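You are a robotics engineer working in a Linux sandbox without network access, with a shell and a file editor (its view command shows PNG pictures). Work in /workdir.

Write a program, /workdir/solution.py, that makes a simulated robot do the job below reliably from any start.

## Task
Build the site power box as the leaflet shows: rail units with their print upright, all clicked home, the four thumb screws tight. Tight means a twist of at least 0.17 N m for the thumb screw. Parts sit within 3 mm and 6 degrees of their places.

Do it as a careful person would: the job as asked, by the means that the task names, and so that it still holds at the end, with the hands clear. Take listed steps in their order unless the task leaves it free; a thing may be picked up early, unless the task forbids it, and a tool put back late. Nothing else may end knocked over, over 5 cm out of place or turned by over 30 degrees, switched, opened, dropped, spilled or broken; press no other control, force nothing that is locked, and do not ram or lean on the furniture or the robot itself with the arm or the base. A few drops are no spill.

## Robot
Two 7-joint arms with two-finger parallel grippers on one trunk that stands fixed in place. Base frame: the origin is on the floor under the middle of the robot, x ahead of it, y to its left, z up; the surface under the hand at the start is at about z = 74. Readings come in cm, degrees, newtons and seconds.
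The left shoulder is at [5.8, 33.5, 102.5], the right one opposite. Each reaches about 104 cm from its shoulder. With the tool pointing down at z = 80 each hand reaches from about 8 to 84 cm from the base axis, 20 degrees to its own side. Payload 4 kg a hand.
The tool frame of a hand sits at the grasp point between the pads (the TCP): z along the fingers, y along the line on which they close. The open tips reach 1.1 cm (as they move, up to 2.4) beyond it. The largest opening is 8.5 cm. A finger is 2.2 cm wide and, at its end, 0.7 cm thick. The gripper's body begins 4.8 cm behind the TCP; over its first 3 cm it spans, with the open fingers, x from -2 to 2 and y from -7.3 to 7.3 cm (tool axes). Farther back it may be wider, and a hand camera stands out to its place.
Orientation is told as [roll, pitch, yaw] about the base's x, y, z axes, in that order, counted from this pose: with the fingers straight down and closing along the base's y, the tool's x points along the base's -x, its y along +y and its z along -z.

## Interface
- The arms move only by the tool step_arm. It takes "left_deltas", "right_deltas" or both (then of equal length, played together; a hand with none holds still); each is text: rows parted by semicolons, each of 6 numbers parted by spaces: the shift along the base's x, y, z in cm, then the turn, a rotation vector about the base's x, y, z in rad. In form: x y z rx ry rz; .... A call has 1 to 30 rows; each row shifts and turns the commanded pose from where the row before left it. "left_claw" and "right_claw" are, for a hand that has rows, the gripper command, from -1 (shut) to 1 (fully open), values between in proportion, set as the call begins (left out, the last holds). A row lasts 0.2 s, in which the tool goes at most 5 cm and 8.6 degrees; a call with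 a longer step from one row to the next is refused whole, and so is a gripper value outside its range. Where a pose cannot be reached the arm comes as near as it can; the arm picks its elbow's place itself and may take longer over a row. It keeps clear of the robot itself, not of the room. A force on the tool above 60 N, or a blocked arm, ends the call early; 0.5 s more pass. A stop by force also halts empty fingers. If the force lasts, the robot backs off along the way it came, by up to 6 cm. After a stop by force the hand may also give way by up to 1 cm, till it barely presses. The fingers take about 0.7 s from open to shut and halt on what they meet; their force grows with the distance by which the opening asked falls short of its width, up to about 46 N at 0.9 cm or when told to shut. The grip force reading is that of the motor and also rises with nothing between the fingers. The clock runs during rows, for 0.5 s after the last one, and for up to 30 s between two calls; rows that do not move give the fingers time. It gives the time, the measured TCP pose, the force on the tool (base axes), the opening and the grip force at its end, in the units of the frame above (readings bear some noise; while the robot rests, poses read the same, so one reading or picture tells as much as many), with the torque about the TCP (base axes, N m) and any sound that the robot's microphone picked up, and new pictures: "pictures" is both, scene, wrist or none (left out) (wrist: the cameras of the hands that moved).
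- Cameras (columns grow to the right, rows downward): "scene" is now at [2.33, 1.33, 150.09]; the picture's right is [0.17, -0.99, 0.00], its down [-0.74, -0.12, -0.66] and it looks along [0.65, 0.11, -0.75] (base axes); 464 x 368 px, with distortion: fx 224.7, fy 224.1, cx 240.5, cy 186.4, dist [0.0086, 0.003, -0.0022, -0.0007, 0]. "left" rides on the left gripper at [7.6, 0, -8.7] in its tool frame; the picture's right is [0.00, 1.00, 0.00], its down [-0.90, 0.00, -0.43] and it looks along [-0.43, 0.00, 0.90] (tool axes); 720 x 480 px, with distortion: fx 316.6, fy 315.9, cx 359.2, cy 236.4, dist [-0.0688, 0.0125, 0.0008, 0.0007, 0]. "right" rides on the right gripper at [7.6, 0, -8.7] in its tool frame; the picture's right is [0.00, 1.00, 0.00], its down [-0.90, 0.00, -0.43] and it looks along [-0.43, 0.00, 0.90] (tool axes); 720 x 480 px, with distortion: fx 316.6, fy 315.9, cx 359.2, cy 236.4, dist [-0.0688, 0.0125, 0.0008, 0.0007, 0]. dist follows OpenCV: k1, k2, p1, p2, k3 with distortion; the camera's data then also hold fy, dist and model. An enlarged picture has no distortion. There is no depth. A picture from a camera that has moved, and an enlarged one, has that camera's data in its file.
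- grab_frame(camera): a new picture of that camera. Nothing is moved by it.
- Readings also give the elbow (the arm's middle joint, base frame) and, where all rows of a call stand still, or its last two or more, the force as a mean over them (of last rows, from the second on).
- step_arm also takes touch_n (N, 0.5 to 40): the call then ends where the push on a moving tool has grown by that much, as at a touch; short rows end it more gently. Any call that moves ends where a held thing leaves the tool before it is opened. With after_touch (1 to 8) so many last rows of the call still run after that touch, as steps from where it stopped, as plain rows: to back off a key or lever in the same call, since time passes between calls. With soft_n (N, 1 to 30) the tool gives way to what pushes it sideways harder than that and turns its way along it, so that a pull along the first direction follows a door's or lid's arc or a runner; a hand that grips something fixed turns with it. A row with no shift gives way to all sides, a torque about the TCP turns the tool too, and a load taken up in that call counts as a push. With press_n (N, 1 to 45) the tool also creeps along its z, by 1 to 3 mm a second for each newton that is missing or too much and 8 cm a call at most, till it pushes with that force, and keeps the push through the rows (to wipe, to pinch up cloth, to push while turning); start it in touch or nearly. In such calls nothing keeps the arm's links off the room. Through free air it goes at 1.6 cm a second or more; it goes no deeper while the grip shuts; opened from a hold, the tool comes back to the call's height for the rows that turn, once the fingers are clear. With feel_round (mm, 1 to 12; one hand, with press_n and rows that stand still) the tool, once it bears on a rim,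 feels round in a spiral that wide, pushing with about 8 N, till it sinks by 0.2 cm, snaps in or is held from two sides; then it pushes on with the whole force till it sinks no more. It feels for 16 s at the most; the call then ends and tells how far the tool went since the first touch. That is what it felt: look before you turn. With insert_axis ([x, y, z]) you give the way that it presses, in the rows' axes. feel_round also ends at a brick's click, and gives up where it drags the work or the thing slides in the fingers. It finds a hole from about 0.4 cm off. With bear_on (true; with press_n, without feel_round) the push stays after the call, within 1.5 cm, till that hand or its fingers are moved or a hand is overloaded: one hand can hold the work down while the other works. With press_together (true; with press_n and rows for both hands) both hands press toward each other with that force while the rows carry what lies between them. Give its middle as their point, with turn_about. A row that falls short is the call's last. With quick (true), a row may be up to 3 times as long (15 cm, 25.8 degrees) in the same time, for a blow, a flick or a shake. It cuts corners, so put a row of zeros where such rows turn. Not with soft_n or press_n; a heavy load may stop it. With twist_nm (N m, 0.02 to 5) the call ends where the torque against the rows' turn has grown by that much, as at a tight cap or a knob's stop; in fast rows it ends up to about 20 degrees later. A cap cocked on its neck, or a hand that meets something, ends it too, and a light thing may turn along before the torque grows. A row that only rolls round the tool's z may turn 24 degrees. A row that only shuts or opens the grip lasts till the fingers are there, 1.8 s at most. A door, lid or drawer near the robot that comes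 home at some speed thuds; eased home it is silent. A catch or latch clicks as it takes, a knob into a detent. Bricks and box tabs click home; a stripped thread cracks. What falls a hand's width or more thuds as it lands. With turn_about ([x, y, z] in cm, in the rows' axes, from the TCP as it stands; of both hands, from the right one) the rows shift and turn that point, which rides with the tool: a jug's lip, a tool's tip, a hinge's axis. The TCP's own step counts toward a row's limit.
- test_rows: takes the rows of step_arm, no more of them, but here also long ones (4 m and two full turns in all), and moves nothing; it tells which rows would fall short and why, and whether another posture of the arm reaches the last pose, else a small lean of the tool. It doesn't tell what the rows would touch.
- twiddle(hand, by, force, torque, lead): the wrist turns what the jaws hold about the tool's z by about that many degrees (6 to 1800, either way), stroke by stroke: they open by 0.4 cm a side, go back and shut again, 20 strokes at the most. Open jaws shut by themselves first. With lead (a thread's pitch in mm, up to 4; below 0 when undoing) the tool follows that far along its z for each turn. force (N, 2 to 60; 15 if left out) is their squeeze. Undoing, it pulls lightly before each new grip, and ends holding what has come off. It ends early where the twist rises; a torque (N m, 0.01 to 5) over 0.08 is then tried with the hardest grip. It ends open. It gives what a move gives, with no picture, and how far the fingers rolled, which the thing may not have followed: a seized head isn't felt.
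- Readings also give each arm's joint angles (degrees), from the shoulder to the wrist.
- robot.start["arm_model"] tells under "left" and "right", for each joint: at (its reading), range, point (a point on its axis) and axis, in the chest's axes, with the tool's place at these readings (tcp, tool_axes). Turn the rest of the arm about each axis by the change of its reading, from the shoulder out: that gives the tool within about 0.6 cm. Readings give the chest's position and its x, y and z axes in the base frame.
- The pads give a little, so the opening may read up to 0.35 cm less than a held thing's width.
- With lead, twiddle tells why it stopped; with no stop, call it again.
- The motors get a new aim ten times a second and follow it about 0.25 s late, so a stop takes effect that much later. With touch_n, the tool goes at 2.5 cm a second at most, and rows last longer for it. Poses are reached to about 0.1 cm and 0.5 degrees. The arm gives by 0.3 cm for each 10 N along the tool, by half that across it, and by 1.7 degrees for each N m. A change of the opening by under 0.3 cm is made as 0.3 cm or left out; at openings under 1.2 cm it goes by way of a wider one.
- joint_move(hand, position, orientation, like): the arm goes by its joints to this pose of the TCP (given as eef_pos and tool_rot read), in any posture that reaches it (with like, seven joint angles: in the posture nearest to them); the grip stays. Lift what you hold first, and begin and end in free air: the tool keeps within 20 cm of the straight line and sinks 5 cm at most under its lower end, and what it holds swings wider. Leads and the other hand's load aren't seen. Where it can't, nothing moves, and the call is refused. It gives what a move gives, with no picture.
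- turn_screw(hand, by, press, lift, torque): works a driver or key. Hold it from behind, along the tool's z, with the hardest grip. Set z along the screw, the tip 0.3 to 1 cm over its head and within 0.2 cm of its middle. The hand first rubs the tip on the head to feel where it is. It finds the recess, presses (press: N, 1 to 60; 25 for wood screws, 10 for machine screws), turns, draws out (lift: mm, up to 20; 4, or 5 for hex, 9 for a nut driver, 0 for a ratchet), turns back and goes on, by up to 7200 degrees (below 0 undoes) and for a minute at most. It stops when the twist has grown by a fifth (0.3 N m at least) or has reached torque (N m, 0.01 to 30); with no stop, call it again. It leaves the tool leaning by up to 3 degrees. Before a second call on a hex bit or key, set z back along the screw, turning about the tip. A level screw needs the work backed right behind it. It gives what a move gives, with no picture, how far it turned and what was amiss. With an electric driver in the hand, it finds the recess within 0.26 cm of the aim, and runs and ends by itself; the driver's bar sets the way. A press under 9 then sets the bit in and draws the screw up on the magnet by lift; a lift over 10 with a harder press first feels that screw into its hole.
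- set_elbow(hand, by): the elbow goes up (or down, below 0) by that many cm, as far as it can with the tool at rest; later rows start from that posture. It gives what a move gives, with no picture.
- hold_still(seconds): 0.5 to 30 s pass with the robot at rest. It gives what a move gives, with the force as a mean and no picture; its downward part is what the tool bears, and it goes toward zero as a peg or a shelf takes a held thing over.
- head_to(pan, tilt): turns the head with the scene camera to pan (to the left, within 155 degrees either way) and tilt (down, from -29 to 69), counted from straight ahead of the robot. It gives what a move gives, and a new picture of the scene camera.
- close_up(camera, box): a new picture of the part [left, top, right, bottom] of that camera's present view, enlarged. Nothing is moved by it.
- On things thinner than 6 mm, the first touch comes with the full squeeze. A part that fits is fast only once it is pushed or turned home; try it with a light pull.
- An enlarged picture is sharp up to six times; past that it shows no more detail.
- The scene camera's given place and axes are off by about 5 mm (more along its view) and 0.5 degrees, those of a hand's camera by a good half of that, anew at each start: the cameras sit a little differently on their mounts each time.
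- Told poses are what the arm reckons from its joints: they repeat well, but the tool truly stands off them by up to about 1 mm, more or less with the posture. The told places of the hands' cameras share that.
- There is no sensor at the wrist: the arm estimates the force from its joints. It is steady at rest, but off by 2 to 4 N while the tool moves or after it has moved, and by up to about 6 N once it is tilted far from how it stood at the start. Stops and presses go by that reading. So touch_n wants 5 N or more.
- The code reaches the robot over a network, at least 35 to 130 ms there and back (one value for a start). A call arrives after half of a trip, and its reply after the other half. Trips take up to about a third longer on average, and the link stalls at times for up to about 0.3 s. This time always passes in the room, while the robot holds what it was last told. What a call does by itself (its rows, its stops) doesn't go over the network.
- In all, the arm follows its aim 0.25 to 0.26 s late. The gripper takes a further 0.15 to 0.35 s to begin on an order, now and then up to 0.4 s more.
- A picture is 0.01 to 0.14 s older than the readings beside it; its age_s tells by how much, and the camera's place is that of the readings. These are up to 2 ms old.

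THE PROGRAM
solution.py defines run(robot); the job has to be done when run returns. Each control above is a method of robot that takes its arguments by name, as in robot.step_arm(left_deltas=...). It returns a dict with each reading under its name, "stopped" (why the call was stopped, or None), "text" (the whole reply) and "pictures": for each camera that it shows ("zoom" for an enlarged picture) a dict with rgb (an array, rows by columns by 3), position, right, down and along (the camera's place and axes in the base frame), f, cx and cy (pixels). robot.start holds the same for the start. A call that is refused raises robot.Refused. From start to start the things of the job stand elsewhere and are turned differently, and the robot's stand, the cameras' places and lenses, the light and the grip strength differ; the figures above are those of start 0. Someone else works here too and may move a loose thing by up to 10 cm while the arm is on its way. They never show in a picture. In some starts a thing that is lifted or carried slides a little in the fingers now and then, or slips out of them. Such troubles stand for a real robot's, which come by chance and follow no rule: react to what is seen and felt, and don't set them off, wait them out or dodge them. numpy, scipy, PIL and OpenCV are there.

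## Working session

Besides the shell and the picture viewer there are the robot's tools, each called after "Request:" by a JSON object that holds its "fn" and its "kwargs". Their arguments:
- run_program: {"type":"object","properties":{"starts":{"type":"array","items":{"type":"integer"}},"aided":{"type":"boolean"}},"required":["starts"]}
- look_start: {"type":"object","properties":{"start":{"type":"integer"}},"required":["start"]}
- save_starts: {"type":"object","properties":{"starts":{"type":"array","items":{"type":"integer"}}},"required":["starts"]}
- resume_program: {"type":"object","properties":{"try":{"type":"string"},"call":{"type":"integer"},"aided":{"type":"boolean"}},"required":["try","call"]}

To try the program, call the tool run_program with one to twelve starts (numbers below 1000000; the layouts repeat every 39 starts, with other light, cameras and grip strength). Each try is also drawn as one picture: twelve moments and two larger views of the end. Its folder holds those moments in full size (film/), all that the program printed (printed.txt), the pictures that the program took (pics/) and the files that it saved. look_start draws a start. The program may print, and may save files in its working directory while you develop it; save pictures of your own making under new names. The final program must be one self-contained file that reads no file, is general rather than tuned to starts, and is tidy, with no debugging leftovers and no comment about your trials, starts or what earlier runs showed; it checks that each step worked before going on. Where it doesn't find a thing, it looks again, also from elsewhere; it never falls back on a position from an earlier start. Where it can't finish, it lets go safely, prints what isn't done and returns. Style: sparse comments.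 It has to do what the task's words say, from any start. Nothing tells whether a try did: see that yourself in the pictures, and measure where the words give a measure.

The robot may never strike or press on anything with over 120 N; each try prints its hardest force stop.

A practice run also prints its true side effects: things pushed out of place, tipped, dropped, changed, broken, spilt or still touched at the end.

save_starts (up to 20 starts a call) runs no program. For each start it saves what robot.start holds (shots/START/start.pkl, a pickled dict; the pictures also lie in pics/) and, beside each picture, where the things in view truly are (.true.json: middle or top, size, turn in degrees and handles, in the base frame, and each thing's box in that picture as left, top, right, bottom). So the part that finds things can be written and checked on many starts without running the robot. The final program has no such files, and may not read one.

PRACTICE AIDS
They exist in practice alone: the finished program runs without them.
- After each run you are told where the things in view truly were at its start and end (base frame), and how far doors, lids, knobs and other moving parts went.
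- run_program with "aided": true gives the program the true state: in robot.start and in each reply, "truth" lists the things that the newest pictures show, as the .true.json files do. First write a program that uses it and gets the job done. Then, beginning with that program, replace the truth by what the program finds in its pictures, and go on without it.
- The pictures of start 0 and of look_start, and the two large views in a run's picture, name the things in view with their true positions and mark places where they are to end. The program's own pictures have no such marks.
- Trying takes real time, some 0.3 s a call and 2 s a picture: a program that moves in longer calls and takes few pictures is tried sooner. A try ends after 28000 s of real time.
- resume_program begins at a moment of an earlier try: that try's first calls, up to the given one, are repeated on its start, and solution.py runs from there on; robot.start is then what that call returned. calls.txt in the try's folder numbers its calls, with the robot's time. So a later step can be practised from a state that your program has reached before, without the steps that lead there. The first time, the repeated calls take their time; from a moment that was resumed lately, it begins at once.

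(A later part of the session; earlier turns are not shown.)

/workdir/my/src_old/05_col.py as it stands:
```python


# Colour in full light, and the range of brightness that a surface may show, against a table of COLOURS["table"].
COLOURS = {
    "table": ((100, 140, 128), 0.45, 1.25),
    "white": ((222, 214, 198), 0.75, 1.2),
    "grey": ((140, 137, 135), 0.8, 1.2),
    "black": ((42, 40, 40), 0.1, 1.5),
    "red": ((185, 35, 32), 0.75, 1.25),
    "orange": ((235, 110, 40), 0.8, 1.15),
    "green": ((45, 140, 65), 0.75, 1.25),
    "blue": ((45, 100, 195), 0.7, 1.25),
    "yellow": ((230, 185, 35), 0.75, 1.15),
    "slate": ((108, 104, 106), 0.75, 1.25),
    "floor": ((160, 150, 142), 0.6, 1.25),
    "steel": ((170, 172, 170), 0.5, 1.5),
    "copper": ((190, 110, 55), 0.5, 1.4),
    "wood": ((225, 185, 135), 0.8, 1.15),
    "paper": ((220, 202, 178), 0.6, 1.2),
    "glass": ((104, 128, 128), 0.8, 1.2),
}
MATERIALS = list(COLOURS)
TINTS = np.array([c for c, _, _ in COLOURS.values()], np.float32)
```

```bash
cd /workdir; cat src/00_head.py src/05_col.py src/10_shape.py src/15_parts.py
```

```text
"""Builds the site power box. Lengths are in cm, angles in degrees, poses are 4x4 matrices."""
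import copy
import itertools
from contextlib import contextmanager, suppress
from functools import cached_property, lru_cache
from typing import NamedTuple

import cv2
import numpy as np
from scipy.ndimage import gaussian_filter1d
from scipy.spatial import ConvexHull
from scipy.spatial.transform import Rotation

X, Y, Z = np.eye(3)
DOWN = np.diag([-1.0, 1.0, -1.0])
TABLE_Z = 74.0
TABLE_HALF = np.array([35.0, 65.0])
HANDS = ("left", "right")
WIDEST = 8.52


class Failed(Exception):
    """A step did not work; the caller may look again and retry."""


# ---------------------------------------------------------------- poses

def turn(axis, degrees):
    a = np.radians(np.asarray(degrees, float))
    i, j = {"x": (1, 2), "y": (2, 0), "z": (0, 1)}[axis]
    m = np.zeros(a.shape + (3, 3))
    m[..., 3 - i - j, 3 - i - j] = 1
    m[..., i, i] = m[..., j, j] = np.cos(a)
    m[..., j, i] = np.sin(a)
    m[..., i, j] = -np.sin(a)
    return m


def pose(position=(0, 0, 0), rotation=np.eye(3)):
    position, rotation = np.asarray(position, float), np.asarray(rotation, float)
    m = np.zeros(np.broadcast_shapes(position.shape[:-1], rotation.shape[:-2]) + (4, 4))
    m[..., :3, :3], m[..., :3, 3], m[..., 3, 3] = rotation, position, 1
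    return m


def yawed(degrees):
    return pose(rotation=turn("z", degrees))


def inv(m):
    return np.linalg.inv(m)


def apply(m, points):
    offset = m[..., None, :3, 3] if m.ndim > 2 else m[:3, 3]
    return np.asarray(points, float) @ np.swapaxes(m[..., :3, :3], -1, -2) + offset


def raised(m, by):
    return pose(np.multiply.outer(by, Z)) @ m


def backed(m, by):
    return m @ pose(np.multiply.outer(by, -Z))


def unit(v):
    return v / (np.linalg.norm(v, axis=-1, keepdims=True) + 1e-12)


def rotvec(rotation):
    return Rotation.from_matrix(rotation).as_rotvec()


def spin(vector):
    return Rotation.from_rotvec(vector).as_matrix()


def twist(six):
    return pose(six[:3], spin(six[3:]))


def aligning(a, b):
    """The least turn that takes direction a to direction b."""
    axis = np.cross(a, b)
    if np.linalg.norm(axis) < 1e-6 and a @ b < 0:
        return spin(np.pi * unit(np.cross(a, X if abs(a[0]) < 0.9 else Y)))
    return spin(unit(axis) * np.arctan2(np.linalg.norm(axis), a @ b))


def angle(a, b):
    trace = np.sum(a[..., :3, :3] * b[..., :3, :3], axis=(-1, -2))
    return np.degrees(np.arccos(np.clip((trace - 1) / 2, -1, 1)))


def distance(a, b):
    return np.linalg.norm(a[..., :3, 3] - b[..., :3, 3], axis=-1)


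def heading(m):
    return np.degrees(np.arctan2(m[..., 1, 0], m[..., 0, 0]))


def grid(*axes):
    return np.stack(np.meshgrid(*axes, indexing="ij"), -1).reshape(-1, len(axes))


def spaced(low, high, step):
    return np.linspace(low, high, int(np.ceil((high - low) / step - 1e-6)) + 1)


# ---------------------------------------------------------------- colours

# Each material in deep shade, in dim light and in full light, when the table has the colour TABLE_TINT.
TABLE_TINT = np.array([108.0, 140.0, 133.0])
COLOURS = {
    "table": ((34, 48, 46), (67, 88, 83), (134, 173, 164)),
    "glass": ((56, 73, 73), (74, 93, 93), (141, 173, 173)),
    "white": ((66, 71, 66), (190, 187, 176), (255, 255, 247)),
    "grey": ((47, 51, 50), (122, 124, 122), (190, 190, 187)),
    "slate": ((36, 42, 43), (82, 86, 85), (150, 150, 147)),
    "black": ((8, 8, 8), (15, 15, 15), (90, 86, 81)),
    "floor": ((55, 55, 52), (92, 90, 86), (238, 230, 212)),
    "steel": ((45, 52, 50), (98, 104, 100), (255, 255, 255)),
    "paper": ((78, 73, 63), (180, 168, 152), (260, 246, 224)),
    "wood": ((45, 40, 24), (195, 168, 125), (265, 235, 182)),
    "copper": ((65, 38, 15), (185, 112, 62), (262, 245, 195)),
    "brass": ((60, 50, 20), (120, 100, 40), (230, 195, 90)),
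    "red": ((42, 19, 16), (160, 34, 30), (230, 68, 58)),
    "orange": ((100, 42, 12), (215, 97, 27), (265, 132, 48)),
    "yellow": ((55, 48, 6), (168, 137, 22), (255, 210, 65)),
    "green": ((16, 52, 24), (44, 130, 66), (80, 188, 102)),
    "blue": ((18, 37, 72), (38, 75, 142), (78, 132, 222)),
}
MATERIALS = list(COLOURS)
BLACK = MATERIALS.index("black")
SHINE = np.array([{"copper": 1.8, "brass": 1.5, "steel": 1.4}.get(m, 1) for m in MATERIALS], np.float32)
PALEST = np.array([0.58 if m in ("red", "orange", "yellow", "green", "blue") else 1 for m in MATERIALS], np.float32)


def opponent(rgb):
    """Brightness, warmth and greenness."""
    return rgb @ np.array([[1 / 3, 1, -0.5], [1 / 3, 0, 1], [1 / 3, -1, -0.5]], np.float32)


SHADES = opponent(np.array(list(COLOURS.values()), np.float32))
HUES = np.array([[np.interp(np.arange(256), np.r_[0, s[:, 0]], np.r_[0, s[:, k]]) for k in (1, 2)] for s in SHADES], np.float32)


def likeness(colour, material, lit=True):
    """How well opponent colours suit a material, from 0 to 1; lit surfaces face upward, and a sheen makes them paler."""
    light = colour[..., 0]
    level = np.clip(light, 0, 255).astype(int)
    warm, green = HUES[material, 0, level], HUES[material, 1, level]
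    strength = (colour[..., 1] * warm + 4 * colour[..., 2] * green) / (warm ** 2 + 4 * green ** 2 + 1)
    strength = np.clip(strength, PALEST[material], 1)
    warm, green = warm * strength, green * strength
    vivid, very_green = np.abs(warm), np.maximum(np.abs(green) - 14, 0)
    low = np.where(lit, SHADES[material, 1, 0], SHADES[material, 0, 0])
    mirroring = np.where(np.equal(material, BLACK) & np.logical_not(lit), np.clip((60 - light) / 15, 0, 1), 0)
    errors = [(light - np.clip(light, low, SHADES[material, 2, 0] / np.sqrt(strength))) / (5 + 0.1 * light + 0.12 * vivid + 0.2 * very_green),
              (colour[..., 1] - warm) / (7 + 0.04 * light + 0.14 * vivid + 10 * mirroring),
              (colour[..., 2] - green) / (2.6 + 0.012 * light + 0.035 * vivid + 0.17 * very_green + 3 * mirroring)]
    return np.exp(-sum(e ** 2 for e in errors) / 2 / SHINE[material] ** 2)
# ---------------------------------------------------------------- shapes

def span(v):
    return (-v, v) if np.isscalar(v) else sorted(v)


def block(material, x, y, z, top=0.0, bottom=0.0):
    """A box with bevelled top or bottom edges; a single number means minus to plus."""
    (x0, x1), (y0, y1) = span(x), span(y)
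    levels = [(z[0], bottom), (z[0] + bottom, 0), (z[1] - top, 0), (z[1], top)]
    return material, np.array([(a, b, h) for h, k in levels for a in (x0 + k, x1 - k) for b in (y0 + k, y1 - k)])


def drum(material, profile, x=0.0, y=0.0, sides=24):
    """A turned solid from (height, radius) pairs."""
    a = np.arange(sides) * 2 * np.pi / sides
    return material, np.array([(x + r * c, y + r * s, h) for h, r in profile for c, s in zip(np.cos(a), np.sin(a))])


def disc(material, radius, height, x=0.0, y=0.0):
    return drum(material, [(height - 0.05, radius), (height + 0.01, radius)], x, y, sides=12)


def slab(material, x, y, profile):
    """A plate with rounded corners of the given (height, radius) profile."""
    radius = max(r for _, r in profile)
    return material, np.vstack([drum(material, profile, a, b, 12)[1] for a in span(x - radius) for b in span(y - radius)])


def moved(solid, by):
    return solid[0], apply(by, solid[1])


class Shape:
    """A union of convex solids; those without a material are holes."""

    def __init__(self, solids):
        self.solids, planes, owners, edges, faces = [], [], [], [], []
        for index, (material, points) in enumerate(solids):
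            hull = ConvexHull(points)
            own, face = np.unique(hull.equations.round(5) + 0.0, axis=0, return_inverse=True)
            face = face.ravel()
            for i, k in zip(*np.nonzero(face[:, None] < face[hull.neighbors])):
                edges.append(points[np.delete(hull.simplices[i], k)])
                faces.append((len(planes) + face[i], len(planes) + face[hull.neighbors[i, k]]))
            planes += list(own)
            owners += [index] * len(own)
            self.solids.append(points[hull.vertices])
        self.planes, self.owner = np.array(planes, np.float32), np.array(owners)
        self.edges, self.faces = np.array(edges), np.array(faces)
        self.first = np.searchsorted(self.owner, np.arange(len(solids)))
        self.material = np.array([MATERIALS.index(m) if m else -1 for m, _ in solids])
        self.hollow = self.material < 0
        self.sharp = np.sum(self.planes[self.faces[:, 0], :3] * self.planes[self.faces[:, 1], :3], 1) < 0.8
        points = np.vstack([p for m, p in solids if m])
        self.corners = points[ConvexHull(points).vertices]
        self.centre = (points.min(0) + points.max(0)) / 2
        self.radius = np.linalg.norm(points - self.centre, axis=1).max()

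    def clearance(self, points):
        """Roughly how far points lie outside the shape."""
        heights = np.tensordot(self.planes[:, :3], points, (1, -1)) + self.planes[:, 3].reshape(-1, *[1] * (points.ndim - 1))
        return np.maximum.reduceat(heights, self.first)[~self.hollow].min(0)

    def cast(self, eye, targets):
        """Along rays from the eye: depth (1 at the target), material and surface normal."""
        height = -(self.planes[:, :3] @ eye.astype(np.float32) + self.planes[:, 3])
        slope = self.planes[:, :3] @ (targets - eye).T.astype(np.float32)
        slope[np.abs(slope) < 1e-9] = 1e-9
        t = height[:, None] / slope
        enter = np.maximum.reduceat(np.where(slope < 0, t, -1e9), self.first)
        leave = np.minimum.reduceat(np.where(slope > 0, t, 1e9), self.first)
        for h in np.flatnonzero(self.hollow):
            inside = (enter >= enter[h]) & (enter < leave[h]) & ~self.hollow[:, None]
            enter = np.where(inside, leave[h], enter)
        enter = np.where((enter < leave) & (enter > 0) & ~self.hollow[:, None], enter, np.inf)
        solid, depth = enter.argmin(0), enter.min(0)
        sign = np.where(self.hollow[self.owner], -1, 1)[:, None]
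        plane = ((t == depth) & (slope * sign < 0)).argmax(0)
        return depth, self.material[solid], (self.planes[:, :3] * sign)[plane]

    @lru_cache(64)
    def surface(self, count):
        """About count points spread over the outside, with their materials and normals."""
        random, found = np.random.default_rng(0), []
        for direction in unit(random.normal(size=(40, 3))):
            eye, targets = self.centre + 50 * self.radius * direction, self.centre + self.radius * random.uniform(-1, 1, (count, 3))
            depth, material, normal = self.cast(eye, targets)
            hit = np.isfinite(depth)
            found.append((eye + depth[hit, None] * (targets[hit] - eye), material[hit], normal[hit]))
        points, material, normal = map(np.concatenate, zip(*found))
        chosen = random.permutation(len(points))[:count]
        return np.float32(points[chosen]), material[chosen], np.float32(normal[chosen])

    def outline(self, eye, spacing):
        """Points on the edges that may show from the eye, with their directions."""
        facing = (self.planes[:, :3] @ eye + self.planes[:, 3] > 0)[self.faces]
        hollow = self.hollow[self.owner[self.faces[:, 0]]]
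        chosen = np.flatnonzero(np.where(hollow, self.sharp, (facing[:, 0] != facing[:, 1]) | (facing[:, 0] & self.sharp)))
        start, along = self.edges[chosen, 0], self.edges[chosen, 1] - self.edges[chosen, 0]
        counts = (np.linalg.norm(along, axis=1) / spacing + chosen * 0.618 % 1).astype(int)
        edge = np.repeat(np.arange(len(chosen)), counts)
        share = (np.arange(len(edge)) - np.repeat(counts.cumsum() - counts, counts) + 0.5) / counts[edge]
        return start[edge] + share[:, None] * along[edge], unit(along[edge])


def cast(parts, eye, targets):
    """What rays meet first among (shape, pose) pairs and the table: depth, material, normal, part index."""
    rays = targets - eye
    depth = (TABLE_Z - eye[2]) / np.minimum(rays[:, 2], -1e-6)
    material, owner, normal = np.zeros(len(rays), int), np.full(len(rays), -1), np.tile(Z, (len(rays), 1))
    for index, (shape, at) in enumerate(parts):
        near = np.flatnonzero(np.linalg.norm(np.cross(unit(rays), apply(at, shape.centre) - eye), axis=1) < shape.radius)
        if len(near):
            d, m, n = shape.cast(apply(inv(at), eye), apply(inv(at), targets[near]))
            hit = d < depth[near]
            near = near[hit]
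            depth[near], material[near], normal[near], owner[near] = d[hit], m[hit], n[hit] @ at[:3, :3].T, index
    return depth, material, normal, owner


# ---------------------------------------------------------------- the parts

BOTH = (-1, 1)
FLOOR, RIM = 0.6, 5.4
RIBS = -11.7 + np.r_[0, 4, 8 + 2.2 * np.arange(8)]
RAIL_Y, POCKET_Y, BUSBAR_Y = 4.2, -5.4, -0.7
POCKETS = (-7.6, 0, 7.6)
SCREW_HEAD, SCREW_TRAVEL, SCREW_TURN = 2.2, 0.6, 2160
BOSSES = [(13.3 * a, 8.0 * b) for a, b in ((-1, -1), (1, 1), (1, -1), (-1, 1))]


def case_solids():
    wall = (FLOOR, RIM)
    solids = [block("black", 14.5, (8.83 * k, 9.2 * k), wall) for k in BOTH]
    solids += [block("black", (-14.5, -14.13), (1.4 * k, 9.2 * k), wall) for k in BOTH]
    solids += [block("black", (14.13, 14.5), 9.2, wall), block("black", (-14.5, -14.13), 1.4, (FLOOR, 2.0))]
    solids += [block("floor", 14.5, 9.2, (0, FLOOR)), block("steel", 11.7, (RAIL_Y - 1.72, RAIL_Y + 1.72), (FLOOR, 1.1))]
    solids += [drum("black", [(FLOOR, 0.8), (RIM, 0.8)], x, y, 16) for x, y in BOSSES]
    solids += [block("black", (x - 0.15, x + 0.15), (RAIL_Y - 2.4, RAIL_Y + 2.4), (FLOOR, 1.65), top=0.08) for x in RIBS]
    for x, k in itertools.product(POCKETS, BOTH):
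        solids += [block("black", (x + 2.05 * k, x + 2.35 * k), (POCKET_Y - 2.05, POCKET_Y + 2.05), (FLOOR, 1.58), top=0.08),
                   block("black", (x - 2.35, x + 2.35), (POCKET_Y + 1.75 * k, POCKET_Y + 2.05 * k), (FLOOR, 1.58), top=0.08)]
    for k in BOTH:
        solids.append(block("black", (7.62 * k, 7.88 * k), (BUSBAR_Y - 0.8, BUSBAR_Y + 0.8), (FLOOR, 1.97)))
        solids += [block("black", (6.4 * k, 7.7 * k), (BUSBAR_Y + 0.55 * j, BUSBAR_Y + 0.8 * j), (FLOOR, 1.97)) for j in BOTH]
    return solids


def cover_solids():
    through = (0.49, 0.91)
    solids = [slab("yellow", 14.5, 9.2, [(0.5, 0.7), (0.9, 0.7)]), block(None, 11.65, (RAIL_Y - 2.37, RAIL_Y + 2.37), through)]
    solids += [drum(None, [(z, 2.31) for z in through], x, POCKET_Y) for x in POCKETS]
    solids += [disc("black", 0.37, 0.9, x, y) for x, y in BOSSES]
    solids.append(block("black", 4.9, (-1.77, -0.43), (3.1, 4.3), top=0.12, bottom=0.12))
    for k in BOTH:
        solids += [block("black", (4.0 * k, 4.9 * k), (-1.7, -0.5), (0.9, 3.3)), block("black", 10, (8.5 * k, 8.78 * k), (0, 0.5)),
                   block("yellow", (12.26 * k, 12.56 * k), (RAIL_Y - 1.5, RAIL_Y + 1.5), (0.9, 1.4))]
        solids += [block("yellow", (7.5 * k, 10 * k), (RAIL_Y + 2.77 * j, RAIL_Y + 3.07 * j), (0.9, 1.4)) for j in BOTH]
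    return solids


def unit_solids(colour, half, lever=None, dot=None):
    solids = [block(colour, half, 4, (0.55, 4.4)), block(colour, half, 2.25, (4.4, 6), top=0.15)]
    solids += [block(colour, half, (1.8 * k, 4 * k), (0, 0.55), bottom=0.17) for k in BOTH]
    if lever:
        return solids + [block(lever, half - 0.3, (-1.17, -0.32), (6, 6.8), top=0.1)]
    return solids + [drum(dot, [(6, 0.38), (6.08, 0.33)], y=-0.8, sides=12)]


def outlet_solids(colour):
    return [drum(colour, [(4.6, 2.18), (7.55, 2.18), (7.8, 1.98)], sides=32),
            slab(colour, 2.7, 2.7, [(4.05, 0.17), (4.13, 0.25), (4.52, 0.25), (4.6, 0.17)]),
            block("slate", 2, 1.7, (0, 4.05), bottom=0.2), disc("black", 0.36, 7.8, y=-0.86),
            *[disc("black", 0.26, 7.8, 0.77 * k, 0.47) for k in BOTH]]


def gland_solids():
    solids = [block("white", 0.25, 1.34, (0, 3.4))]
    for k in BOTH:
        outward = pose((0, 0, 1.7), turn("y", 90 * k))
        solids += [block("white", (0.25 * k, 0.6 * k), 1.9, (0, 3.4)), moved(disc("black", 0.6, 1.7), outward),
                   moved(drum("white", [(0.6, 1.3), (1.4, 1.3), (1.7, 1.0)], sides=6), outward)]
    return solids


def busbar_solids():
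    return [block("copper", 7.2, 0.34, (1.8, 2.7)), block("black", 7.5, 0.5, (0, 1.8))]


def screw_solids():
    return [drum("steel", [(2.4, 0.95), (2.55, 1.1), (3.65, 1.1), (3.8, 0.95)]),
            drum("steel", [(1.4, 0.66), (2.4, 0.66)], sides=16), drum("steel", [(0, 0.25), (1.4, 0.25)], sides=12)]


def leaflet_solids():
    sheet = np.array([(x, y, z) for x in span(21) for y, z in ((0, 0), (14, 26.6), (14.3, 26.6), (0.3, 0))])
    return [("paper", sheet), block("floor", 21, (0.3, 19), (0, 0.2))]


def strip_solids():
    return [block("wood", 8.45, 1.4, (0, 1.6))]


class Hold(NamedTuple):
    """Two opposite faces, across the y axis of a frame in the part, and the leans about y from which to take them."""
    width: float
    x: float
    z: tuple
    frame: np.ndarray = np.eye(4)
    leans: tuple = (0, 45)
    cost: float = 0.0


class Kind:
    """A sort of thing: its shape, how it may lie, the turns that leave its outline alike or all of it the same."""

    def __init__(self, name, solids, lying=(), alike=(0,), same=(0,), holds=(), colour=None, plainness=1.0):
        self.name, self.solids, self.lying, self.holds, self.plainness = name, solids, lying, holds, plainness
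        self.alike, self.same = yawed(alike), yawed(same)
        self.colour = MATERIALS.index(colour or solids[0][0])
        self.marks = [MATERIALS.index(solids[-1][0])]

    @cached_property
    def shape(self):
        return Shape(self.solids)

    @cached_property
    def rests(self):
        """Poses on the table, upright first, with the middle over the origin."""
        rests = []
        for axis, degrees in [("x", 0), *self.lying]:
            rotation = turn(axis, degrees)
            x, y, _ = rotation @ self.shape.centre
            rests.append(pose((-x, -y, TABLE_Z - (self.shape.corners @ rotation[2]).min()), rotation))
        return np.array(rests)

    def settled(self, at):
        """The nearest pose in which it rests on the table."""
        rests = (self.rests[:, None] @ self.alike[:2]).reshape(-1, 4, 4)
        rest = rests[np.argmax(rests[:, 2, :3] @ at[2, :3])]
        relative = at[:3, :3] @ rest[:3, :3].T
        degrees = np.degrees(np.arctan2(relative[1, 0] - relative[0, 1], relative[0, 0] + relative[1, 1]))
        return pose(apply(at, self.shape.centre) * (1, 1, 0), turn("z", degrees)) @ rest


def rail_unit(name, colour, half, **mark):
    holds = [Hold(4.5, half, (4.4, 5.85), leans=(0, 90)), Hold(8.0, half, (1.5, 4.4), leans=(30, 135), cost=3.5),
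             *[Hold(4.4, half, (2.35, 3.85), pose((0, 0, 2.2), turn("x", 90 * k)), (45, 135), 1.0) for k in BOTH]]
    return Kind(name, unit_solids(colour, half, **mark), [("y", 90)], (0, 180), holds=holds)


def outlet(name, colour):
    holds = [Hold(4.36, 0.4, (4.6, 7.55), yawed(degrees), (0, 30 if degrees % 90 else 90)) for degrees in range(0, 180, 30)]
    holds += [Hold(width, half, (1.2, 4.0), yawed(degrees), (75, 135), 0.5) for width, half, degrees in ((3.4, 2, 0), (4, 1.7, 90))]
    return Kind(name, outlet_solids(colour), [("y", 80), ("x", 76)], (0, 180, 90, 270), holds=holds)


CASE = Kind("case", case_solids(), colour="floor")
LEAFLET = Kind("leaflet", leaflet_solids(), plainness=0.6)
STRIP = Kind("screw holder", strip_solids(), alike=(0, 180), same=(0, 180))
GLAND = Kind("cable gland", gland_solids(), alike=(0, 180), same=(0, 180), holds=[Hold(3.4, 0.8, (0.9, 2.5), yawed(90))])
BUSBAR = Kind("busbar", busbar_solids(), [("x", 90)], (0, 180), (0, 180),
              [Hold(1.0, 7, (0.2, 1.8)), Hold(0.68, 7, (1.8, 2.7), cost=1.0)], plainness=0.75)
MAIN = rail_unit("main switch", "red", 1.8, lever="black")
TRIP = rail_unit("earth leakage trip", "grey", 1.8, lever="blue")
SURGE = rail_unit("surge arrester", "orange", 0.9, dot="green")
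LAMP = rail_unit("supply lamp", "black", 0.9, dot="red")
BREAKER = rail_unit("circuit breaker", "white", 0.9, lever="black")
NEUTRAL = rail_unit("neutral block", "blue", 0.9, dot="brass")
EARTH = rail_unit("earth block", "green", 0.9, dot="brass")
RAIL_UNITS = [MAIN, TRIP, SURGE, LAMP, BREAKER, BREAKER, BREAKER, NEUTRAL, EARTH]
YELLOW_OUTLET, BLUE_OUTLET = outlet("yellow outlet", "yellow"), outlet("blue outlet", "blue")
OUTLETS = [YELLOW_OUTLET, BLUE_OUTLET, BLUE_OUTLET]
COVER = Kind("cover", cover_solids(), holds=[Hold(1.34, 3.5, (3.2, 4.2), pose((0, -1.1, 0)))])
SCREW = Kind("thumb screw", screw_solids(), [("y", 90), ("y", 180)], same=range(0, 360, 30),
             holds=[Hold(SCREW_HEAD, 0.35, (2.5, 3.7), yawed(d), (0, 30 if d else 135)) for d in range(0, 180, 30)], plainness=0.8)
WINDOW = Kind("window", [block("glass", 12.2, 2.7, (0, 2.4))], alike=(0, 180), same=(0, 180), holds=[Hold(5.4, 11, (0.2, 2.4))],
              plainness=0.8)

# The leaflet's order, with each part's place in the case.
STEPS = [(GLAND, (-14.315, 0, 2.0)), (BUSBAR, (0, BUSBAR_Y, FLOOR)),
         *[(kind, (x, RAIL_Y, FLOOR)) for kind, x in zip(RAIL_UNITS, (RIBS[1:] + RIBS[:-1]) / 2)],
         *[(kind, (x, POCKET_Y, FLOOR)) for kind, x in zip(OUTLETS, POCKETS)],
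         (COVER, (0, 0, RIM - 0.5)), *[(SCREW, (x, y, RIM - 1.0)) for x, y in BOSSES], (WINDOW, (0, RAIL_Y, RIM + 0.4))]


class Thing:
    def __init__(self, kind, at=None):
        self.kind, self.pose = kind, at
        self.seated, self.last, self.oriented, self.handled, self.shunned = [], None, len(kind.alike) <= len(kind.same), 0, 0.0

    @property
    def parts(self):
        return [(self.kind.shape, self.pose)] + [(kind.shape, self.pose @ seat) for kind, seat in self.seated]

    @property
    def centre(self):
        return apply(self.pose, self.kind.shape.centre)

    @property
    def footprint(self):
        return cv2.convexHull(np.float32(apply(self.pose, self.kind.shape.corners)[:, :2]))

    def overlaps(self, other):
        a, b = self.footprint, other.footprint + np.float32([0.013, 0.007])
        return cv2.intersectConvexConvex(a, b)[0] > 0.25 * min(cv2.contourArea(a), cv2.contourArea(b))


def fingertip(gap):
    """How far the tips reach beyond the tool's origin."""
    return np.sqrt(5.75 ** 2 - (gap / 2 - 0.57) ** 2) - 3.3


def hand_boxes(shut, opening):
    """The room that the gripper takes between two gaps, in its tool frame: fingertips, links and body."""
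    tip, root, inner, outer = fingertip(shut), fingertip(opening), shut / 2, opening / 2
    tips = [box for k in BOTH for box in ((1.1, (k * inner, k * (outer + 0.7)), (root - 3.75, tip)),
                                          (0.75, (k * outer, k * (outer + 1.3)), (root - 3.9, tip - 0.65)))]
    links = [(1.6, (k * (inner + 0.2), k * (outer + 3.3)), (root - 6, tip - 3.8)) for k in BOTH] + [(2, 6.1 + 0.16 * opening, (-9.5, -4.8))]
    body = [(3.8, 3.8, (-20, -10)), ((-5.4, -3), 1.6, (-12, -8.2)), ((3.5, 9.8), 1.6, (-12, -8.2)),
            ((3.5, 8), 4.7, (-17, -14)), (4.8, 4.8, (-36, -20))]
    return tips, links, body


def box_points(boxes, step):
    """Points over the faces of boxes."""
    found = []
    for box in boxes:
        points = grid(*[spaced(*span(side), step) for side in box])
        found.append(points[((points == points.min(0)) | (points == points.max(0))).any(1)])
    return np.vstack(found)


@lru_cache(64)
def finger_shape(gap):
    tips, links, _ = hand_boxes(gap, gap)
    return Shape([block("black", *[np.add(span(side), (-0.1, 0.1)) for side in box]) for box in tips + links])
```

```bash
cd /workdir; cat src/20_sight.py
```

```text
# ---------------------------------------------------------------- seeing

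def camera_pose(shot):
    u, _, v = np.linalg.svd(np.c_[shot["right"], shot["down"], shot["along"]])
    return pose(shot["position"], u @ v)


class Camera:
    """What has been learned about a hand's camera: its error on the mount and its colour balance."""

    def __init__(self):
        self.correction, self.gain = np.eye(4), np.ones(3, np.float32)

    def balance(self, pictures):
        pixels = np.vstack([p.rgb[::4, ::4].reshape(-1, 3) for p in pictures]) + 1.0
        hue = np.log(pixels[:, 1:] / pixels[:, :1])
        chosen = (hue[:, 0] > 0.12) & (hue[:, 0] < 0.7) & (np.abs(hue[:, 0] - hue[:, 1] - 0.08) < 0.25) & (pixels[:, 1] > 60)
        for _ in range(3):
            chosen = (np.linalg.norm(hue - np.median(hue[chosen], 0), axis=1) < 0.12) & (pixels[:, 1] > 60)
        self.gain = (TABLE_TINT / np.median(pixels[chosen], 0)).astype(np.float32)


class Picture:
    def __init__(self, shot, camera, tool, gap, shadow=0.25):
        self.rgb, self.camera, self.told, self.shadow = np.asarray(shot["rgb"]), camera, camera_pose(shot), shadow
        self.focal, self.middle = shot["f"], np.array([shot["cx"], shot["cy"]])
        self.size = np.array(self.rgb.shape[1::-1])
        self.fingers = (finger_shape(round(gap, 1)), tool)

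    @cached_property
    def colours(self):
        return opponent(np.where(self.rgb.min(-1, keepdims=True) > 245, 255, self.rgb * self.camera.gain).astype(np.float32))

    @property
    def pose(self):
        return self.told @ self.camera.correction

    @property
    def eye(self):
        return self.pose[:3, 3]

    def project(self, points):
        local = (points - self.eye) @ self.pose[:3, :3]
        return local[..., :2] / np.maximum(local[..., 2:], 1.0) * self.focal + self.middle

    def shows(self, points, margin=6):
        pixels = self.project(points)
        return np.all((pixels > margin) & (pixels < self.size - margin), -1) & ((points - self.eye) @ self.pose[:3, 2] > 4)

    def rays(self, pixels):
        return np.c_[(pixels - self.middle) / self.focal, np.ones(len(pixels))] @ self.pose[:3, :3].T

    def on_level(self, pixels, z):
        rays = self.rays(pixels)
        return self.eye + rays * ((z - self.eye[2]) / np.minimum(rays[:, 2:], -0.05))

    def sample(self, pixels):
        pixels = np.float32(pixels)
        return cv2.remap(self.colours, pixels[..., 0], pixels[..., 1], cv2.INTER_LINEAR, borderMode=cv2.BORDER_REPLICATE)

    def suits(self, colour, material, normal, ray):
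        """How well colours suit surfaces, allowing for the hand's shadow; glancing or downward faces may mirror anything."""
        mirroring = np.clip(np.maximum(0.45 - np.abs(np.sum(normal * unit(ray), -1)), -0.2 - normal[..., 2]) / 0.2, 0, 1) * (material > 0)
        plain = np.maximum(likeness(colour, material, normal[..., 2] > 0.75), self.shadow * likeness(colour, material, False))
        return np.maximum(plain, 0.3 * mirroring)

    def paint(self, image, shape, at, scale, offset=0.0, values=None):
        """Draws a shape into a scaled image, low solids first."""
        solids = [apply(at, points) for points in shape.solids]
        for k in np.argsort([points[:, 2].max() for points in solids]):
            corners = cv2.convexHull(np.int32((((self.project(solids[k]) + 0.5) * scale - 0.5) - offset) * 8))
            cv2.fillConvexPoly(image, corners, int(shape.material[k] + 1 if values is None else values[k]), shift=3)


class Edges:
    """Points on the edges of a thing as a picture should show them, each with the nearby edges that it does show."""

    def __init__(self, thing, others, picture, reach):
        self.picture, eye, own = picture, picture.eye, thing.parts
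        spacing = max(4 * np.linalg.norm(thing.centre - eye) / picture.focal, thing.kind.shape.radius / 45)
        found = [(at, *shape.outline(apply(inv(at), eye), spacing)) for shape, at in own]
        points = np.vstack([apply(at, p) for at, p, _ in found])
        along = np.vstack([d @ at[:3, :3].T for at, _, d in found])
        shown = picture.shows(points)
        points, along = points[shown], along[shown]
        across = unit(np.cross(along, points - eye))
        far = np.linalg.norm(points - eye, axis=1)
        aside = across * (1.5 * far / picture.focal)[:, None]
        sides = cast(own + others + [picture.fingers], eye, np.vstack([points - aside, points + aside]))
        depth, material, normal, owner = [v.reshape(2, len(points), *v.shape[1:]) for v in sides]
        mine = (owner >= 0) & (owner < len(own))
        crease = mine.all(0) & (material[0] == material[1])
        keep = (mine.any(0) & (depth.max(0) > 1 - 0.15 / far) & (mine | (depth > 1 - 0.15 / far)).all(0)
                & np.where(crease, np.sum(normal[0] * normal[1], 1) < 0.6, material[0] != material[1]))
        keep &= ~(crease & (material[0] == BLACK))
        self.points, self.crease, self.count = points[keep], crease[keep], int(keep.sum())
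        self.pixel = np.median(far) / picture.focal if self.count else 1.0
        if self.count:
            self.match(along[keep], across[keep], material[:, keep], normal[:, keep], mine[:, keep], reach)

    def match(self, along, across, material, facing, mine, reach):
        picture, pixels = self.picture, self.picture.project(self.points)
        tangent = unit(picture.project(self.points + 0.01 * along) - pixels)
        normal = tangent[:, ::-1] * (1, -1)
        normal *= np.sign(np.sum(normal * (picture.project(self.points + 0.01 * across) - pixels), 1))[:, None]
        self.slope = np.stack([np.sum((picture.project(self.points + 0.001 * e) - pixels) * normal, 1) for e in np.eye(3)], 1) * 1000
        half = int(np.clip(reach / self.pixel, 3, 70)) + 5
        steps = np.arange(-half, half + 1)
        line = pixels[:, None] + steps[:, None] * normal[:, None]
        profile = np.mean([picture.sample(line + k * tangent[:, None]) for k in (-2.4, -1.2, 0, 1.2, 2.4)], 0)
        rise = np.linalg.norm(gaussian_filter1d(profile, 1.1, axis=1, order=1) * (1, 0.55, 1.3), axis=-1)
        colours, rays = gaussian_filter1d(profile, 0.8, axis=1), (self.points - picture.eye)[:, None]
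        suits = [picture.suits(colours, m[:, None], n[:, None], rays) for m, n in zip(material, facing)]
        sides = []
        for k, shift in ((0, 1), (1, -1)):
            expected, opposite = [np.maximum(np.roll(suits[j], 2 * shift, 1), np.roll(suits[j], 4 * shift, 1)) for j in (k, 1 - k)]
            sides.append(np.where(mine[k][:, None], 0.1 + 0.9 * expected, np.maximum(expected, 0.6 - 0.5 * opposite)))
        weight = np.sqrt(sides[0] * sides[1]) ** 1.5 * np.clip((rise - 0.7) / (rise + 2), 0, 1)
        weight[(rise <= np.roll(rise, 1, 1)) | (rise < np.roll(rise, -1, 1)) | (np.abs(steps) > half - 4)] = 0
        best = np.argsort(-weight, axis=1)[:, :5]
        before, peak, after = [np.take_along_axis(np.roll(rise, k, 1), best, 1) for k in (1, 0, -1)]
        self.offsets = steps[best] + np.clip(0.5 * (before - after) / np.minimum(before - 2 * peak + after, -1e-6), -0.5, 0.5)
        self.weights = np.take_along_axis(weight, best, 1) * np.where(self.crease, 0.3, 1)[:, None]

    def jacobian(self, frame):
        return np.c_[self.slope @ frame[:3, :3], np.cross(self.points - frame[:3, 3], self.slope) @ frame[:3, :3]]

    def pull(self, shift, blur):
        """For each point: where the picture wants it, and how firmly."""
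        blur = max(blur / self.pixel, 0.7)
        shares = self.weights * np.exp(-((self.offsets - shift[:, None]) / blur) ** 2 / 2)
        total = shares.sum(1)
        firmness = total / (total + 0.15) / blur ** 2 / max(2.0, self.count / 60)
        return np.sum(shares * self.offsets, 1) / (total + 1e-9), firmness

    def support(self, slack=0.06):
        """The share of the outline that the picture bears out, and the number of points tried."""
        if not self.count or self.crease.all():
            return 0.0, 0
        near = self.weights * np.exp(-(self.offsets / max(slack / self.pixel, 1.3)) ** 2 / 2)
        return float(np.mean(np.minimum(near.max(1)[~self.crease] / 0.3, 1))), int(np.sum(~self.crease))


ON_TABLE = np.r_[2, 2, 0.004, np.radians([0.03, 0.03, 15])]
ANYHOW = np.r_[0.8, 0.8, 0.8, np.radians([12, 12, 12])]
NUDGED = ON_TABLE * (0.25, 0.25, 1, 1, 1, 0.4)
IN_HAND = np.r_[0.12, 0.05, 0.1, np.radians([0.4, 0.8, 0.4])]
SLID = IN_HAND * (2, 1, 4, 1, 7, 1)
SLIDES = [pose((0, 0, out), turn("y", degrees)) for out in (0, 0.8) for degrees in (0, -12, 12, -25, 25, -40, 40)]
ROUGH, FINE = (0.6, 0.3, 0.14, 0.06, 0.03), (0.25, 0.1, 0.04, 0.02)


def fit(thing, pictures, others, spread=ON_TABLE, frame=None, blurs=ROUGH):
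    """Moves a thing to where the pictures show its edges, as far as the spread about the frame allows."""
    start, state = thing.pose, np.zeros(6)
    frame = pose(thing.centre) if frame is None else frame
    for blur in blurs:
        views = [e for e in (Edges(thing, others, p, 2.5 * blur) for p in pictures) if e.count]
        jacobians, step = [e.jacobian(frame @ pose(state[:3])) for e in views], np.zeros(6)
        for sharpening in (1, 1, 0.8, 0.8, 0.6, 0.6):
            stiffness, force = np.diag(spread ** -2.0), -state / spread ** 2
            for e, j in zip(views, jacobians):
                wanted, firmness = e.pull(j @ step, blur * sharpening)
                stiffness, force = stiffness + j.T @ (j * firmness[:, None]), force + j.T @ (firmness * wanted)
            step = np.linalg.solve(stiffness, force)
        state += step
        thing.pose = frame @ twist(state) @ inv(frame) @ start


def support(thing, pictures, others, slack=0.06):
    shares, counts = np.array([Edges(thing, others, p, 3 * slack).support(slack) for p in pictures]).T
    return shares @ counts / max(counts.sum(), 1), int(counts.sum())


def covering(thing, picture, count, border=0.0):
    """About count pixels over a thing's box in a picture, and the area that each stands for."""
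    corners = picture.project(apply(thing.pose, thing.kind.shape.corners))
    low, high = corners.min(0) - border * np.ptp(corners, axis=0), corners.max(0) + border * np.ptp(corners, axis=0)
    step = np.sqrt(np.prod(high - low) / count)
    return grid(*[np.arange(a, b, step) for a, b in zip(low, high)]), (step * np.linalg.norm(thing.centre - picture.eye) / picture.focal) ** 2


def compare(thing, others, picture, pixels):
    """At each pixel: the material expected, how well the colour suits it, and whether the thing itself should show."""
    rays = picture.rays(pixels)
    _, material, normal, owner = cast(thing.parts + others + [picture.fingers], picture.eye, picture.eye + 20 * rays)
    inside = np.all((pixels > 3) & (pixels < picture.size - 4), -1)
    suits = picture.suits(picture.sample(pixels[None])[0], material, normal, rays)
    return material, suits * inside, inside & (owner >= 0) & (owner < len(thing.parts))


def exposure(thing, picture, others):
    """The share of a thing that a picture should show."""
    if not picture.shows(apply(thing.pose, thing.kind.shape.corners), -100).any():
        return 0.0
    pixels, _ = covering(thing, picture, 300)
    whole = cast(thing.parts, picture.eye, picture.eye + 20 * picture.rays(pixels))[3] >= 0
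    return compare(thing, others, picture, pixels)[2].sum() / max(whole.sum(), 1)


def judge(thing, pictures, others, slack=0.1):
    """How well outline and colours in the pictures bear out a thing's pose, from 0 to 1."""
    found = [compare(thing, others, p, covering(thing, p, 400)[0]) for p in pictures]
    suits = np.concatenate([np.minimum(suits[shown] / 0.4, 1) for _, suits, shown in found])
    return support(thing, pictures, others, slack)[0] * np.sqrt(suits.sum() / max(len(suits), 1))


def refit(thing, pictures, others, near, far, frame=None, changes=(np.eye(4),)):
    """Fits within the near spread; if that is doubtful and a wider fit from a changed pose is clearly better, takes that."""
    def explained(candidate):
        return sum(np.minimum(compare(candidate, others, p, around)[1], 0.4).mean() for p, around in zip(pictures, pixels)) / 0.4

    start, frame = thing.pose, pose(thing.centre) if frame is None else frame
    fit(thing, pictures, others, near, frame, FINE)
    merit = judge(thing, pictures, others)
    if merit < 0.82:
        pixels = [covering(thing, p, 1500, 0.2)[0] for p in pictures]
        best = merit + 3 * explained(thing) + 0.15
        for change in changes:
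            trial = copy.copy(thing)
            trial.pose = frame @ change @ inv(frame) @ start
            fit(trial, pictures, others, far, frame)
            found = judge(trial, pictures, others)
            if found > max(merit, 0.5) and (score := found + 3 * explained(trial)) > best:
                thing.pose, best, merit = trial.pose, score, found
    return merit


def orient(thing, pictures, others):
    """Turns a thing to the one of its lookalike poses whose lever, dot or holes show; tells by how many cm2 it leads."""
    twins = [Thing(thing.kind, thing.pose @ by) for by in thing.kind.alike]
    scores = np.zeros(len(twins))
    for picture in pictures:
        pixels, area = covering(thing, picture, 6000)
        materials, suits, _ = map(np.array, zip(*[compare(twin, others, picture, pixels) for twin in twins]))
        marks = np.isin(materials, thing.kind.marks).any(0) & (materials != materials[0]).any(0)
        scores += np.minimum(suits[:, marks] / 0.4, 1).sum(1) * area
    lead = scores.max() - np.sort(scores)[-2]
    if lead > 0.15:
        thing.pose = twins[scores.argmax()].pose
    return lead


def calibrate(pictures, things, others):
    """Finds the cameras' errors on their mounts from several views of things on the table."""
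    cameras = list(dict.fromkeys(p.camera for p in pictures))
    mount_error, arm_error = np.r_[[0.35] * 3, [0.006] * 3], np.r_[[0.04] * 3, [0.0006] * 3]
    unknowns = cameras + pictures + things
    spread = np.concatenate([mount_error] * len(cameras) + [arm_error] * len(pictures) + [ON_TABLE] * len(things))
    starts = [c.correction for c in cameras] + [p.told for p in pictures] + [t.pose for t in things]
    frames, state = {t: pose(t.centre) for t in things}, np.zeros(len(spread))
    for blur in (0.7, 0.45, 0.25, 0.12, 0.06, 0.03):
        views, step = [], np.zeros(len(spread))
        for picture, thing in itertools.product(pictures, things):
            if picture.shows(thing.centre, -100):
                e = Edges(thing, others + [part for t in things if t is not thing for part in t.parts], picture, 2.5 * blur)
                if e.count:
                    columns = np.concatenate([6 * unknowns.index(u) + np.arange(6) for u in (picture.camera, picture, thing)])
                    views.append((e, columns, np.c_[-np.tile(e.jacobian(picture.pose), 2), e.jacobian(frames[thing])]))
        for sharpening in (1, 1, 0.8, 0.6):
            stiffness, force = np.diag(spread ** -2.0), -state / spread ** 2
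            for e, columns, j in views:
                wanted, firmness = e.pull(j @ step[columns], blur * sharpening)
                stiffness[np.ix_(columns, columns)] += j.T @ (j * firmness[:, None])
                force[columns] += j.T @ (firmness * wanted)
            step = np.linalg.solve(stiffness, force)
        state += step
        for unknown, start, six in zip(unknowns, starts, state.reshape(-1, 6)):
            if unknown in cameras:
                unknown.correction = start @ twist(six)
            elif unknown in pictures:
                unknown.told = start @ twist(six)
            else:
                unknown.pose = unknown.kind.settled(frames[unknown] @ twist(six) @ inv(frames[unknown]) @ start)


class Search:
    """Matches a kind's outline and colours against the parts of a picture that nothing known explains."""

    def __init__(self, kind, picture, known, table):
        self.kind, self.picture, shape = kind, picture, kind.shape
        self.cell = max(0.16, shape.radius / 32)
        self.scale = min(1.0, (picture.eye[2] - TABLE_Z) / picture.focal / self.cell)
        colours = cv2.resize(picture.colours, None, fx=self.scale, fy=self.scale, interpolation=cv2.INTER_AREA)
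        taken = np.zeros(colours.shape[:2], np.uint8)
        for other, at in known + [picture.fingers]:
            if picture.shows(apply(at, other.corners), -300).any():
                layer = np.zeros_like(taken)
                picture.paint(layer, other, at, self.scale)
                taken |= layer
        pixels = grid(np.arange(taken.shape[0]), np.arange(taken.shape[1]))[:, ::-1]
        self.places = picture.on_level((pixels + 0.5) / self.scale - 0.5, TABLE_Z + min(shape.centre[2], 2)).reshape(*taken.shape, 3)
        self.free = free = (taken == 0) & np.all(np.abs(self.places[..., :2] - table) < TABLE_HALF - 0.3, -1)
        self.bare = bare = likeness(colours, 0, False)
        self.materials = list(dict.fromkeys([kind.colour, *shape.material[~shape.hollow]]))
        suits = [np.maximum(likeness(colours, m), 0.6 * likeness(colours, m, False)) for m in self.materials]
        suits = [s ** 4 / (s ** 3 + bare ** 3 + 1e-9) for s in suits]
        self.gains = [np.float32((1.25 * s - 0.25 - 0.7 * bare * (1 - s)) * free) for s in suits]
        self.own = np.float32(suits[0] * free)

    def spots(self, count=4):
        """Likely middles, as (amount of the kind's colour, cell)."""
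        size = max(self.kind.shape.radius * 0.35, 0.6) / self.cell
        amount = cv2.GaussianBlur(self.own, (0, 0), size, borderType=cv2.BORDER_CONSTANT)
        rows, columns = np.nonzero((amount >= cv2.dilate(amount, np.ones((int(size) * 2 + 1,) * 2))) & (amount > 0.04))
        return sorted(((amount[r, c], (r, c)) for r, c in zip(rows, columns)), reverse=True)[:count]

    def best(self, cell):
        """The best pose near a cell for each way of lying, as (score, pose)."""
        picture, shape, results = self.picture, self.kind.shape, []
        room = int(shape.radius * 0.75 / self.cell) + 3
        ring = np.ones((2 * int(0.6 / self.cell + 1) + 1,) * 2, np.uint8)
        for rest in self.kind.rests[self.kind is SCREW:]:
            turns = spaced(0, 360, min(15, 50 / shape.radius + 1))[:-1]
            level = apply(rest, shape.centre)[2]
            middle = picture.on_level((np.array([cell[::-1]]) + 0.5) / self.scale - 0.5, level)[0]
            poses = pose(middle * (1, 1, 0), turn("z", turns)) @ rest
            pixels = (picture.project(apply(poses, shape.corners)).reshape(-1, 2) + 0.5) * self.scale - 0.5
            low = np.maximum(pixels.min(0), -200).astype(int) - len(ring)
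            width, height = np.minimum(pixels.max(0), np.add(self.own.shape[::-1], 200)).astype(int) + len(ring) - low
            shift = np.float32([[1, 0, room - low[0]], [0, 1, room - low[1]]])
            windows = [cv2.warpAffine(g, shift, (width + 2 * room, height + 2 * room)) for g in self.gains + [self.own]]
            trials = []
            for at in poses:
                labels = np.zeros((height, width), np.uint8)
                picture.paint(labels, shape, at, self.scale, low)
                body = np.uint8(labels > 0)
                masks = [labels == m + 1 for m in self.materials] + [-0.7 * (cv2.dilate(body, ring) - body)]
                scores = sum(cv2.matchTemplate(w, np.float32(m), cv2.TM_CCORR) for w, m in zip(windows, masks))
                _, score, _, place = cv2.minMaxLoc(scores)
                there = picture.on_level(picture.project(middle)[None] + np.subtract(place, room) / self.scale, level)[0]
                trials.append((score * self.cell ** 2, pose(there - middle) @ at))
            results.append(max(trials, key=lambda trial: trial[0]))
        return results


class Evidence:
    """For each pixel of some pictures: how much better a kind's materials explain it than the things known."""
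    STEP = 4

    def __init__(self, kind, pictures, known):
        self.kind, self.pictures, self.maps = kind, pictures, []
        for picture in pictures:
            size = picture.size // self.STEP
            colours = cv2.resize(picture.colours[:size[1] * self.STEP, :size[0] * self.STEP], tuple(size), interpolation=cv2.INTER_AREA)
            rays = picture.rays((grid(np.arange(size[1]), np.arange(size[0]))[:, ::-1] + 0.5) * self.STEP - 0.5)
            chunks = [cast(known + [picture.fingers], picture.eye, picture.eye + 20 * part) for part in np.array_split(rays, 8)]
            depth, material, normal, _ = [np.concatenate(v).reshape(*size[::-1], *v[0].shape[1:]) for v in zip(*chunks)]
            brightest = np.full(len(MATERIALS), 255.0)
            for m in np.unique(material[material != BLACK]):
                brightest[m] = 1.1 * np.percentile(colours[material == m, 0], 75)
            usual = 0
            for shift in ((0, 0), (0, 1), (0, -1), (1, 0), (-1, 0)):
                m, n = np.roll(material, shift, (0, 1)), np.roll(normal, shift, (0, 1))
                glare = np.maximum(colours[..., 0] / brightest[m] - 1, 0) / 0.12
                usual = np.maximum(usual, picture.suits(colours, m, n, rays.reshape(n.shape)) * np.exp(-glare ** 2 / 2))
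            gains = np.zeros((len(MATERIALS), *size[::-1]), np.float32)
            for m in set(kind.shape.material) - {-1}:
                gains[m] = np.log((np.maximum(likeness(colours, m), 0.6 * likeness(colours, m, False)) + 0.1) / (usual + 0.1))
            self.maps.append((gains, np.float32(20 * depth)))

    def lookup(self, picture, points, depth):
        """The cells of points in a picture, and whether nothing known hides them there."""
        local = apply(np.float32(inv(picture.pose)), points).astype(np.float32)
        cells = (local[..., :2] / np.maximum(local[..., 2:], 1) * picture.focal + picture.middle + 0.5) / self.STEP
        columns, rows = [np.clip(cells[..., k], 0, depth.shape[1 - k] - 1).astype(int) for k in (0, 1)]
        return rows, columns, (np.abs(cells[..., 0] - columns) < 1) & (np.abs(cells[..., 1] - rows) < 1) & (local[..., 2] < depth[rows, columns] + 0.6)

    def scores(self, poses, count=250):
        points, material, normal = self.kind.shape.surface(count)
        placed, total = apply(poses, points), 0
        for picture, (gains, depth) in zip(self.pictures, self.maps):
            rows, columns, shown = self.lookup(picture, placed, depth)
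            facing = unit(apply(inv(poses), picture.eye[None])[:, 0] - self.kind.shape.centre) @ normal.T
            total += np.mean(gains[material, rows, columns] * shown * np.maximum(facing, 0), 1)
        return total

    def spots(self, places, count):
        """The places around which most of the kind's colour goes unexplained."""
        amounts, radius = 0, self.kind.shape.radius
        for picture, (gains, depth) in zip(self.pictures, self.maps):
            size = 0.4 * radius * picture.focal / self.STEP / np.linalg.norm(places.mean(0) - picture.eye)
            rows, columns, shown = self.lookup(picture, places, depth)
            amounts += np.sqrt(cv2.GaussianBlur(np.maximum(gains[self.kind.colour], 0), (0, 0), size)[rows, columns] * shown)
        for _ in range(count):
            yield (best := places[amounts.argmax()])
            amounts *= np.linalg.norm(places - best, axis=1) > radius

    def poses(self, spot, relief, count=3):
        """Different likely poses near a spot, with any turn, found by breeding random ones that rest on the relief."""
        shape, random = self.kind.shape, np.random.default_rng(0)
        turns = Rotation.random(4000, random).as_matrix()
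        middles = spot + 0.2 * shape.radius * random.normal(size=(4000, 3))
        for spread in (0.3, 0.25, 0.2, 0.15, 0.1, 0.07, 0.05, 0):
            poses = pose(middles - turns @ shape.centre, turns)
            points = apply(poses, shape.surface(250)[0])
            sunk = relief.under(points, 0) - points[..., 2]
            scores = self.scores(poses) - 2 * np.clip(sunk - 0.3, 0, 1).mean(1) - 0.05 * np.maximum(-0.5 - sunk.max(1), 0)
            kept = []
            while len(kept) < (60 if spread else count) and np.isfinite(scores.max()):
                kept.append(k := scores.argmax())
                near = np.linalg.norm(middles - middles[k], axis=1) < (spread or 0.3) * shape.radius
                scores[near & (angle(turns, turns[k]) < (100 * spread or 25))] = -np.inf
            parents = np.r_[kept, np.repeat(kept, np.linspace(40, 10, len(kept)).astype(int))]
            steps = spread * random.normal(size=(2, len(parents), 3)) * (np.arange(len(parents)) >= len(kept))[:, None]
            turns, middles = spin(steps[0]) @ turns[parents], middles[parents] + 0.4 * shape.radius * steps[1]
        return poses[kept]
```

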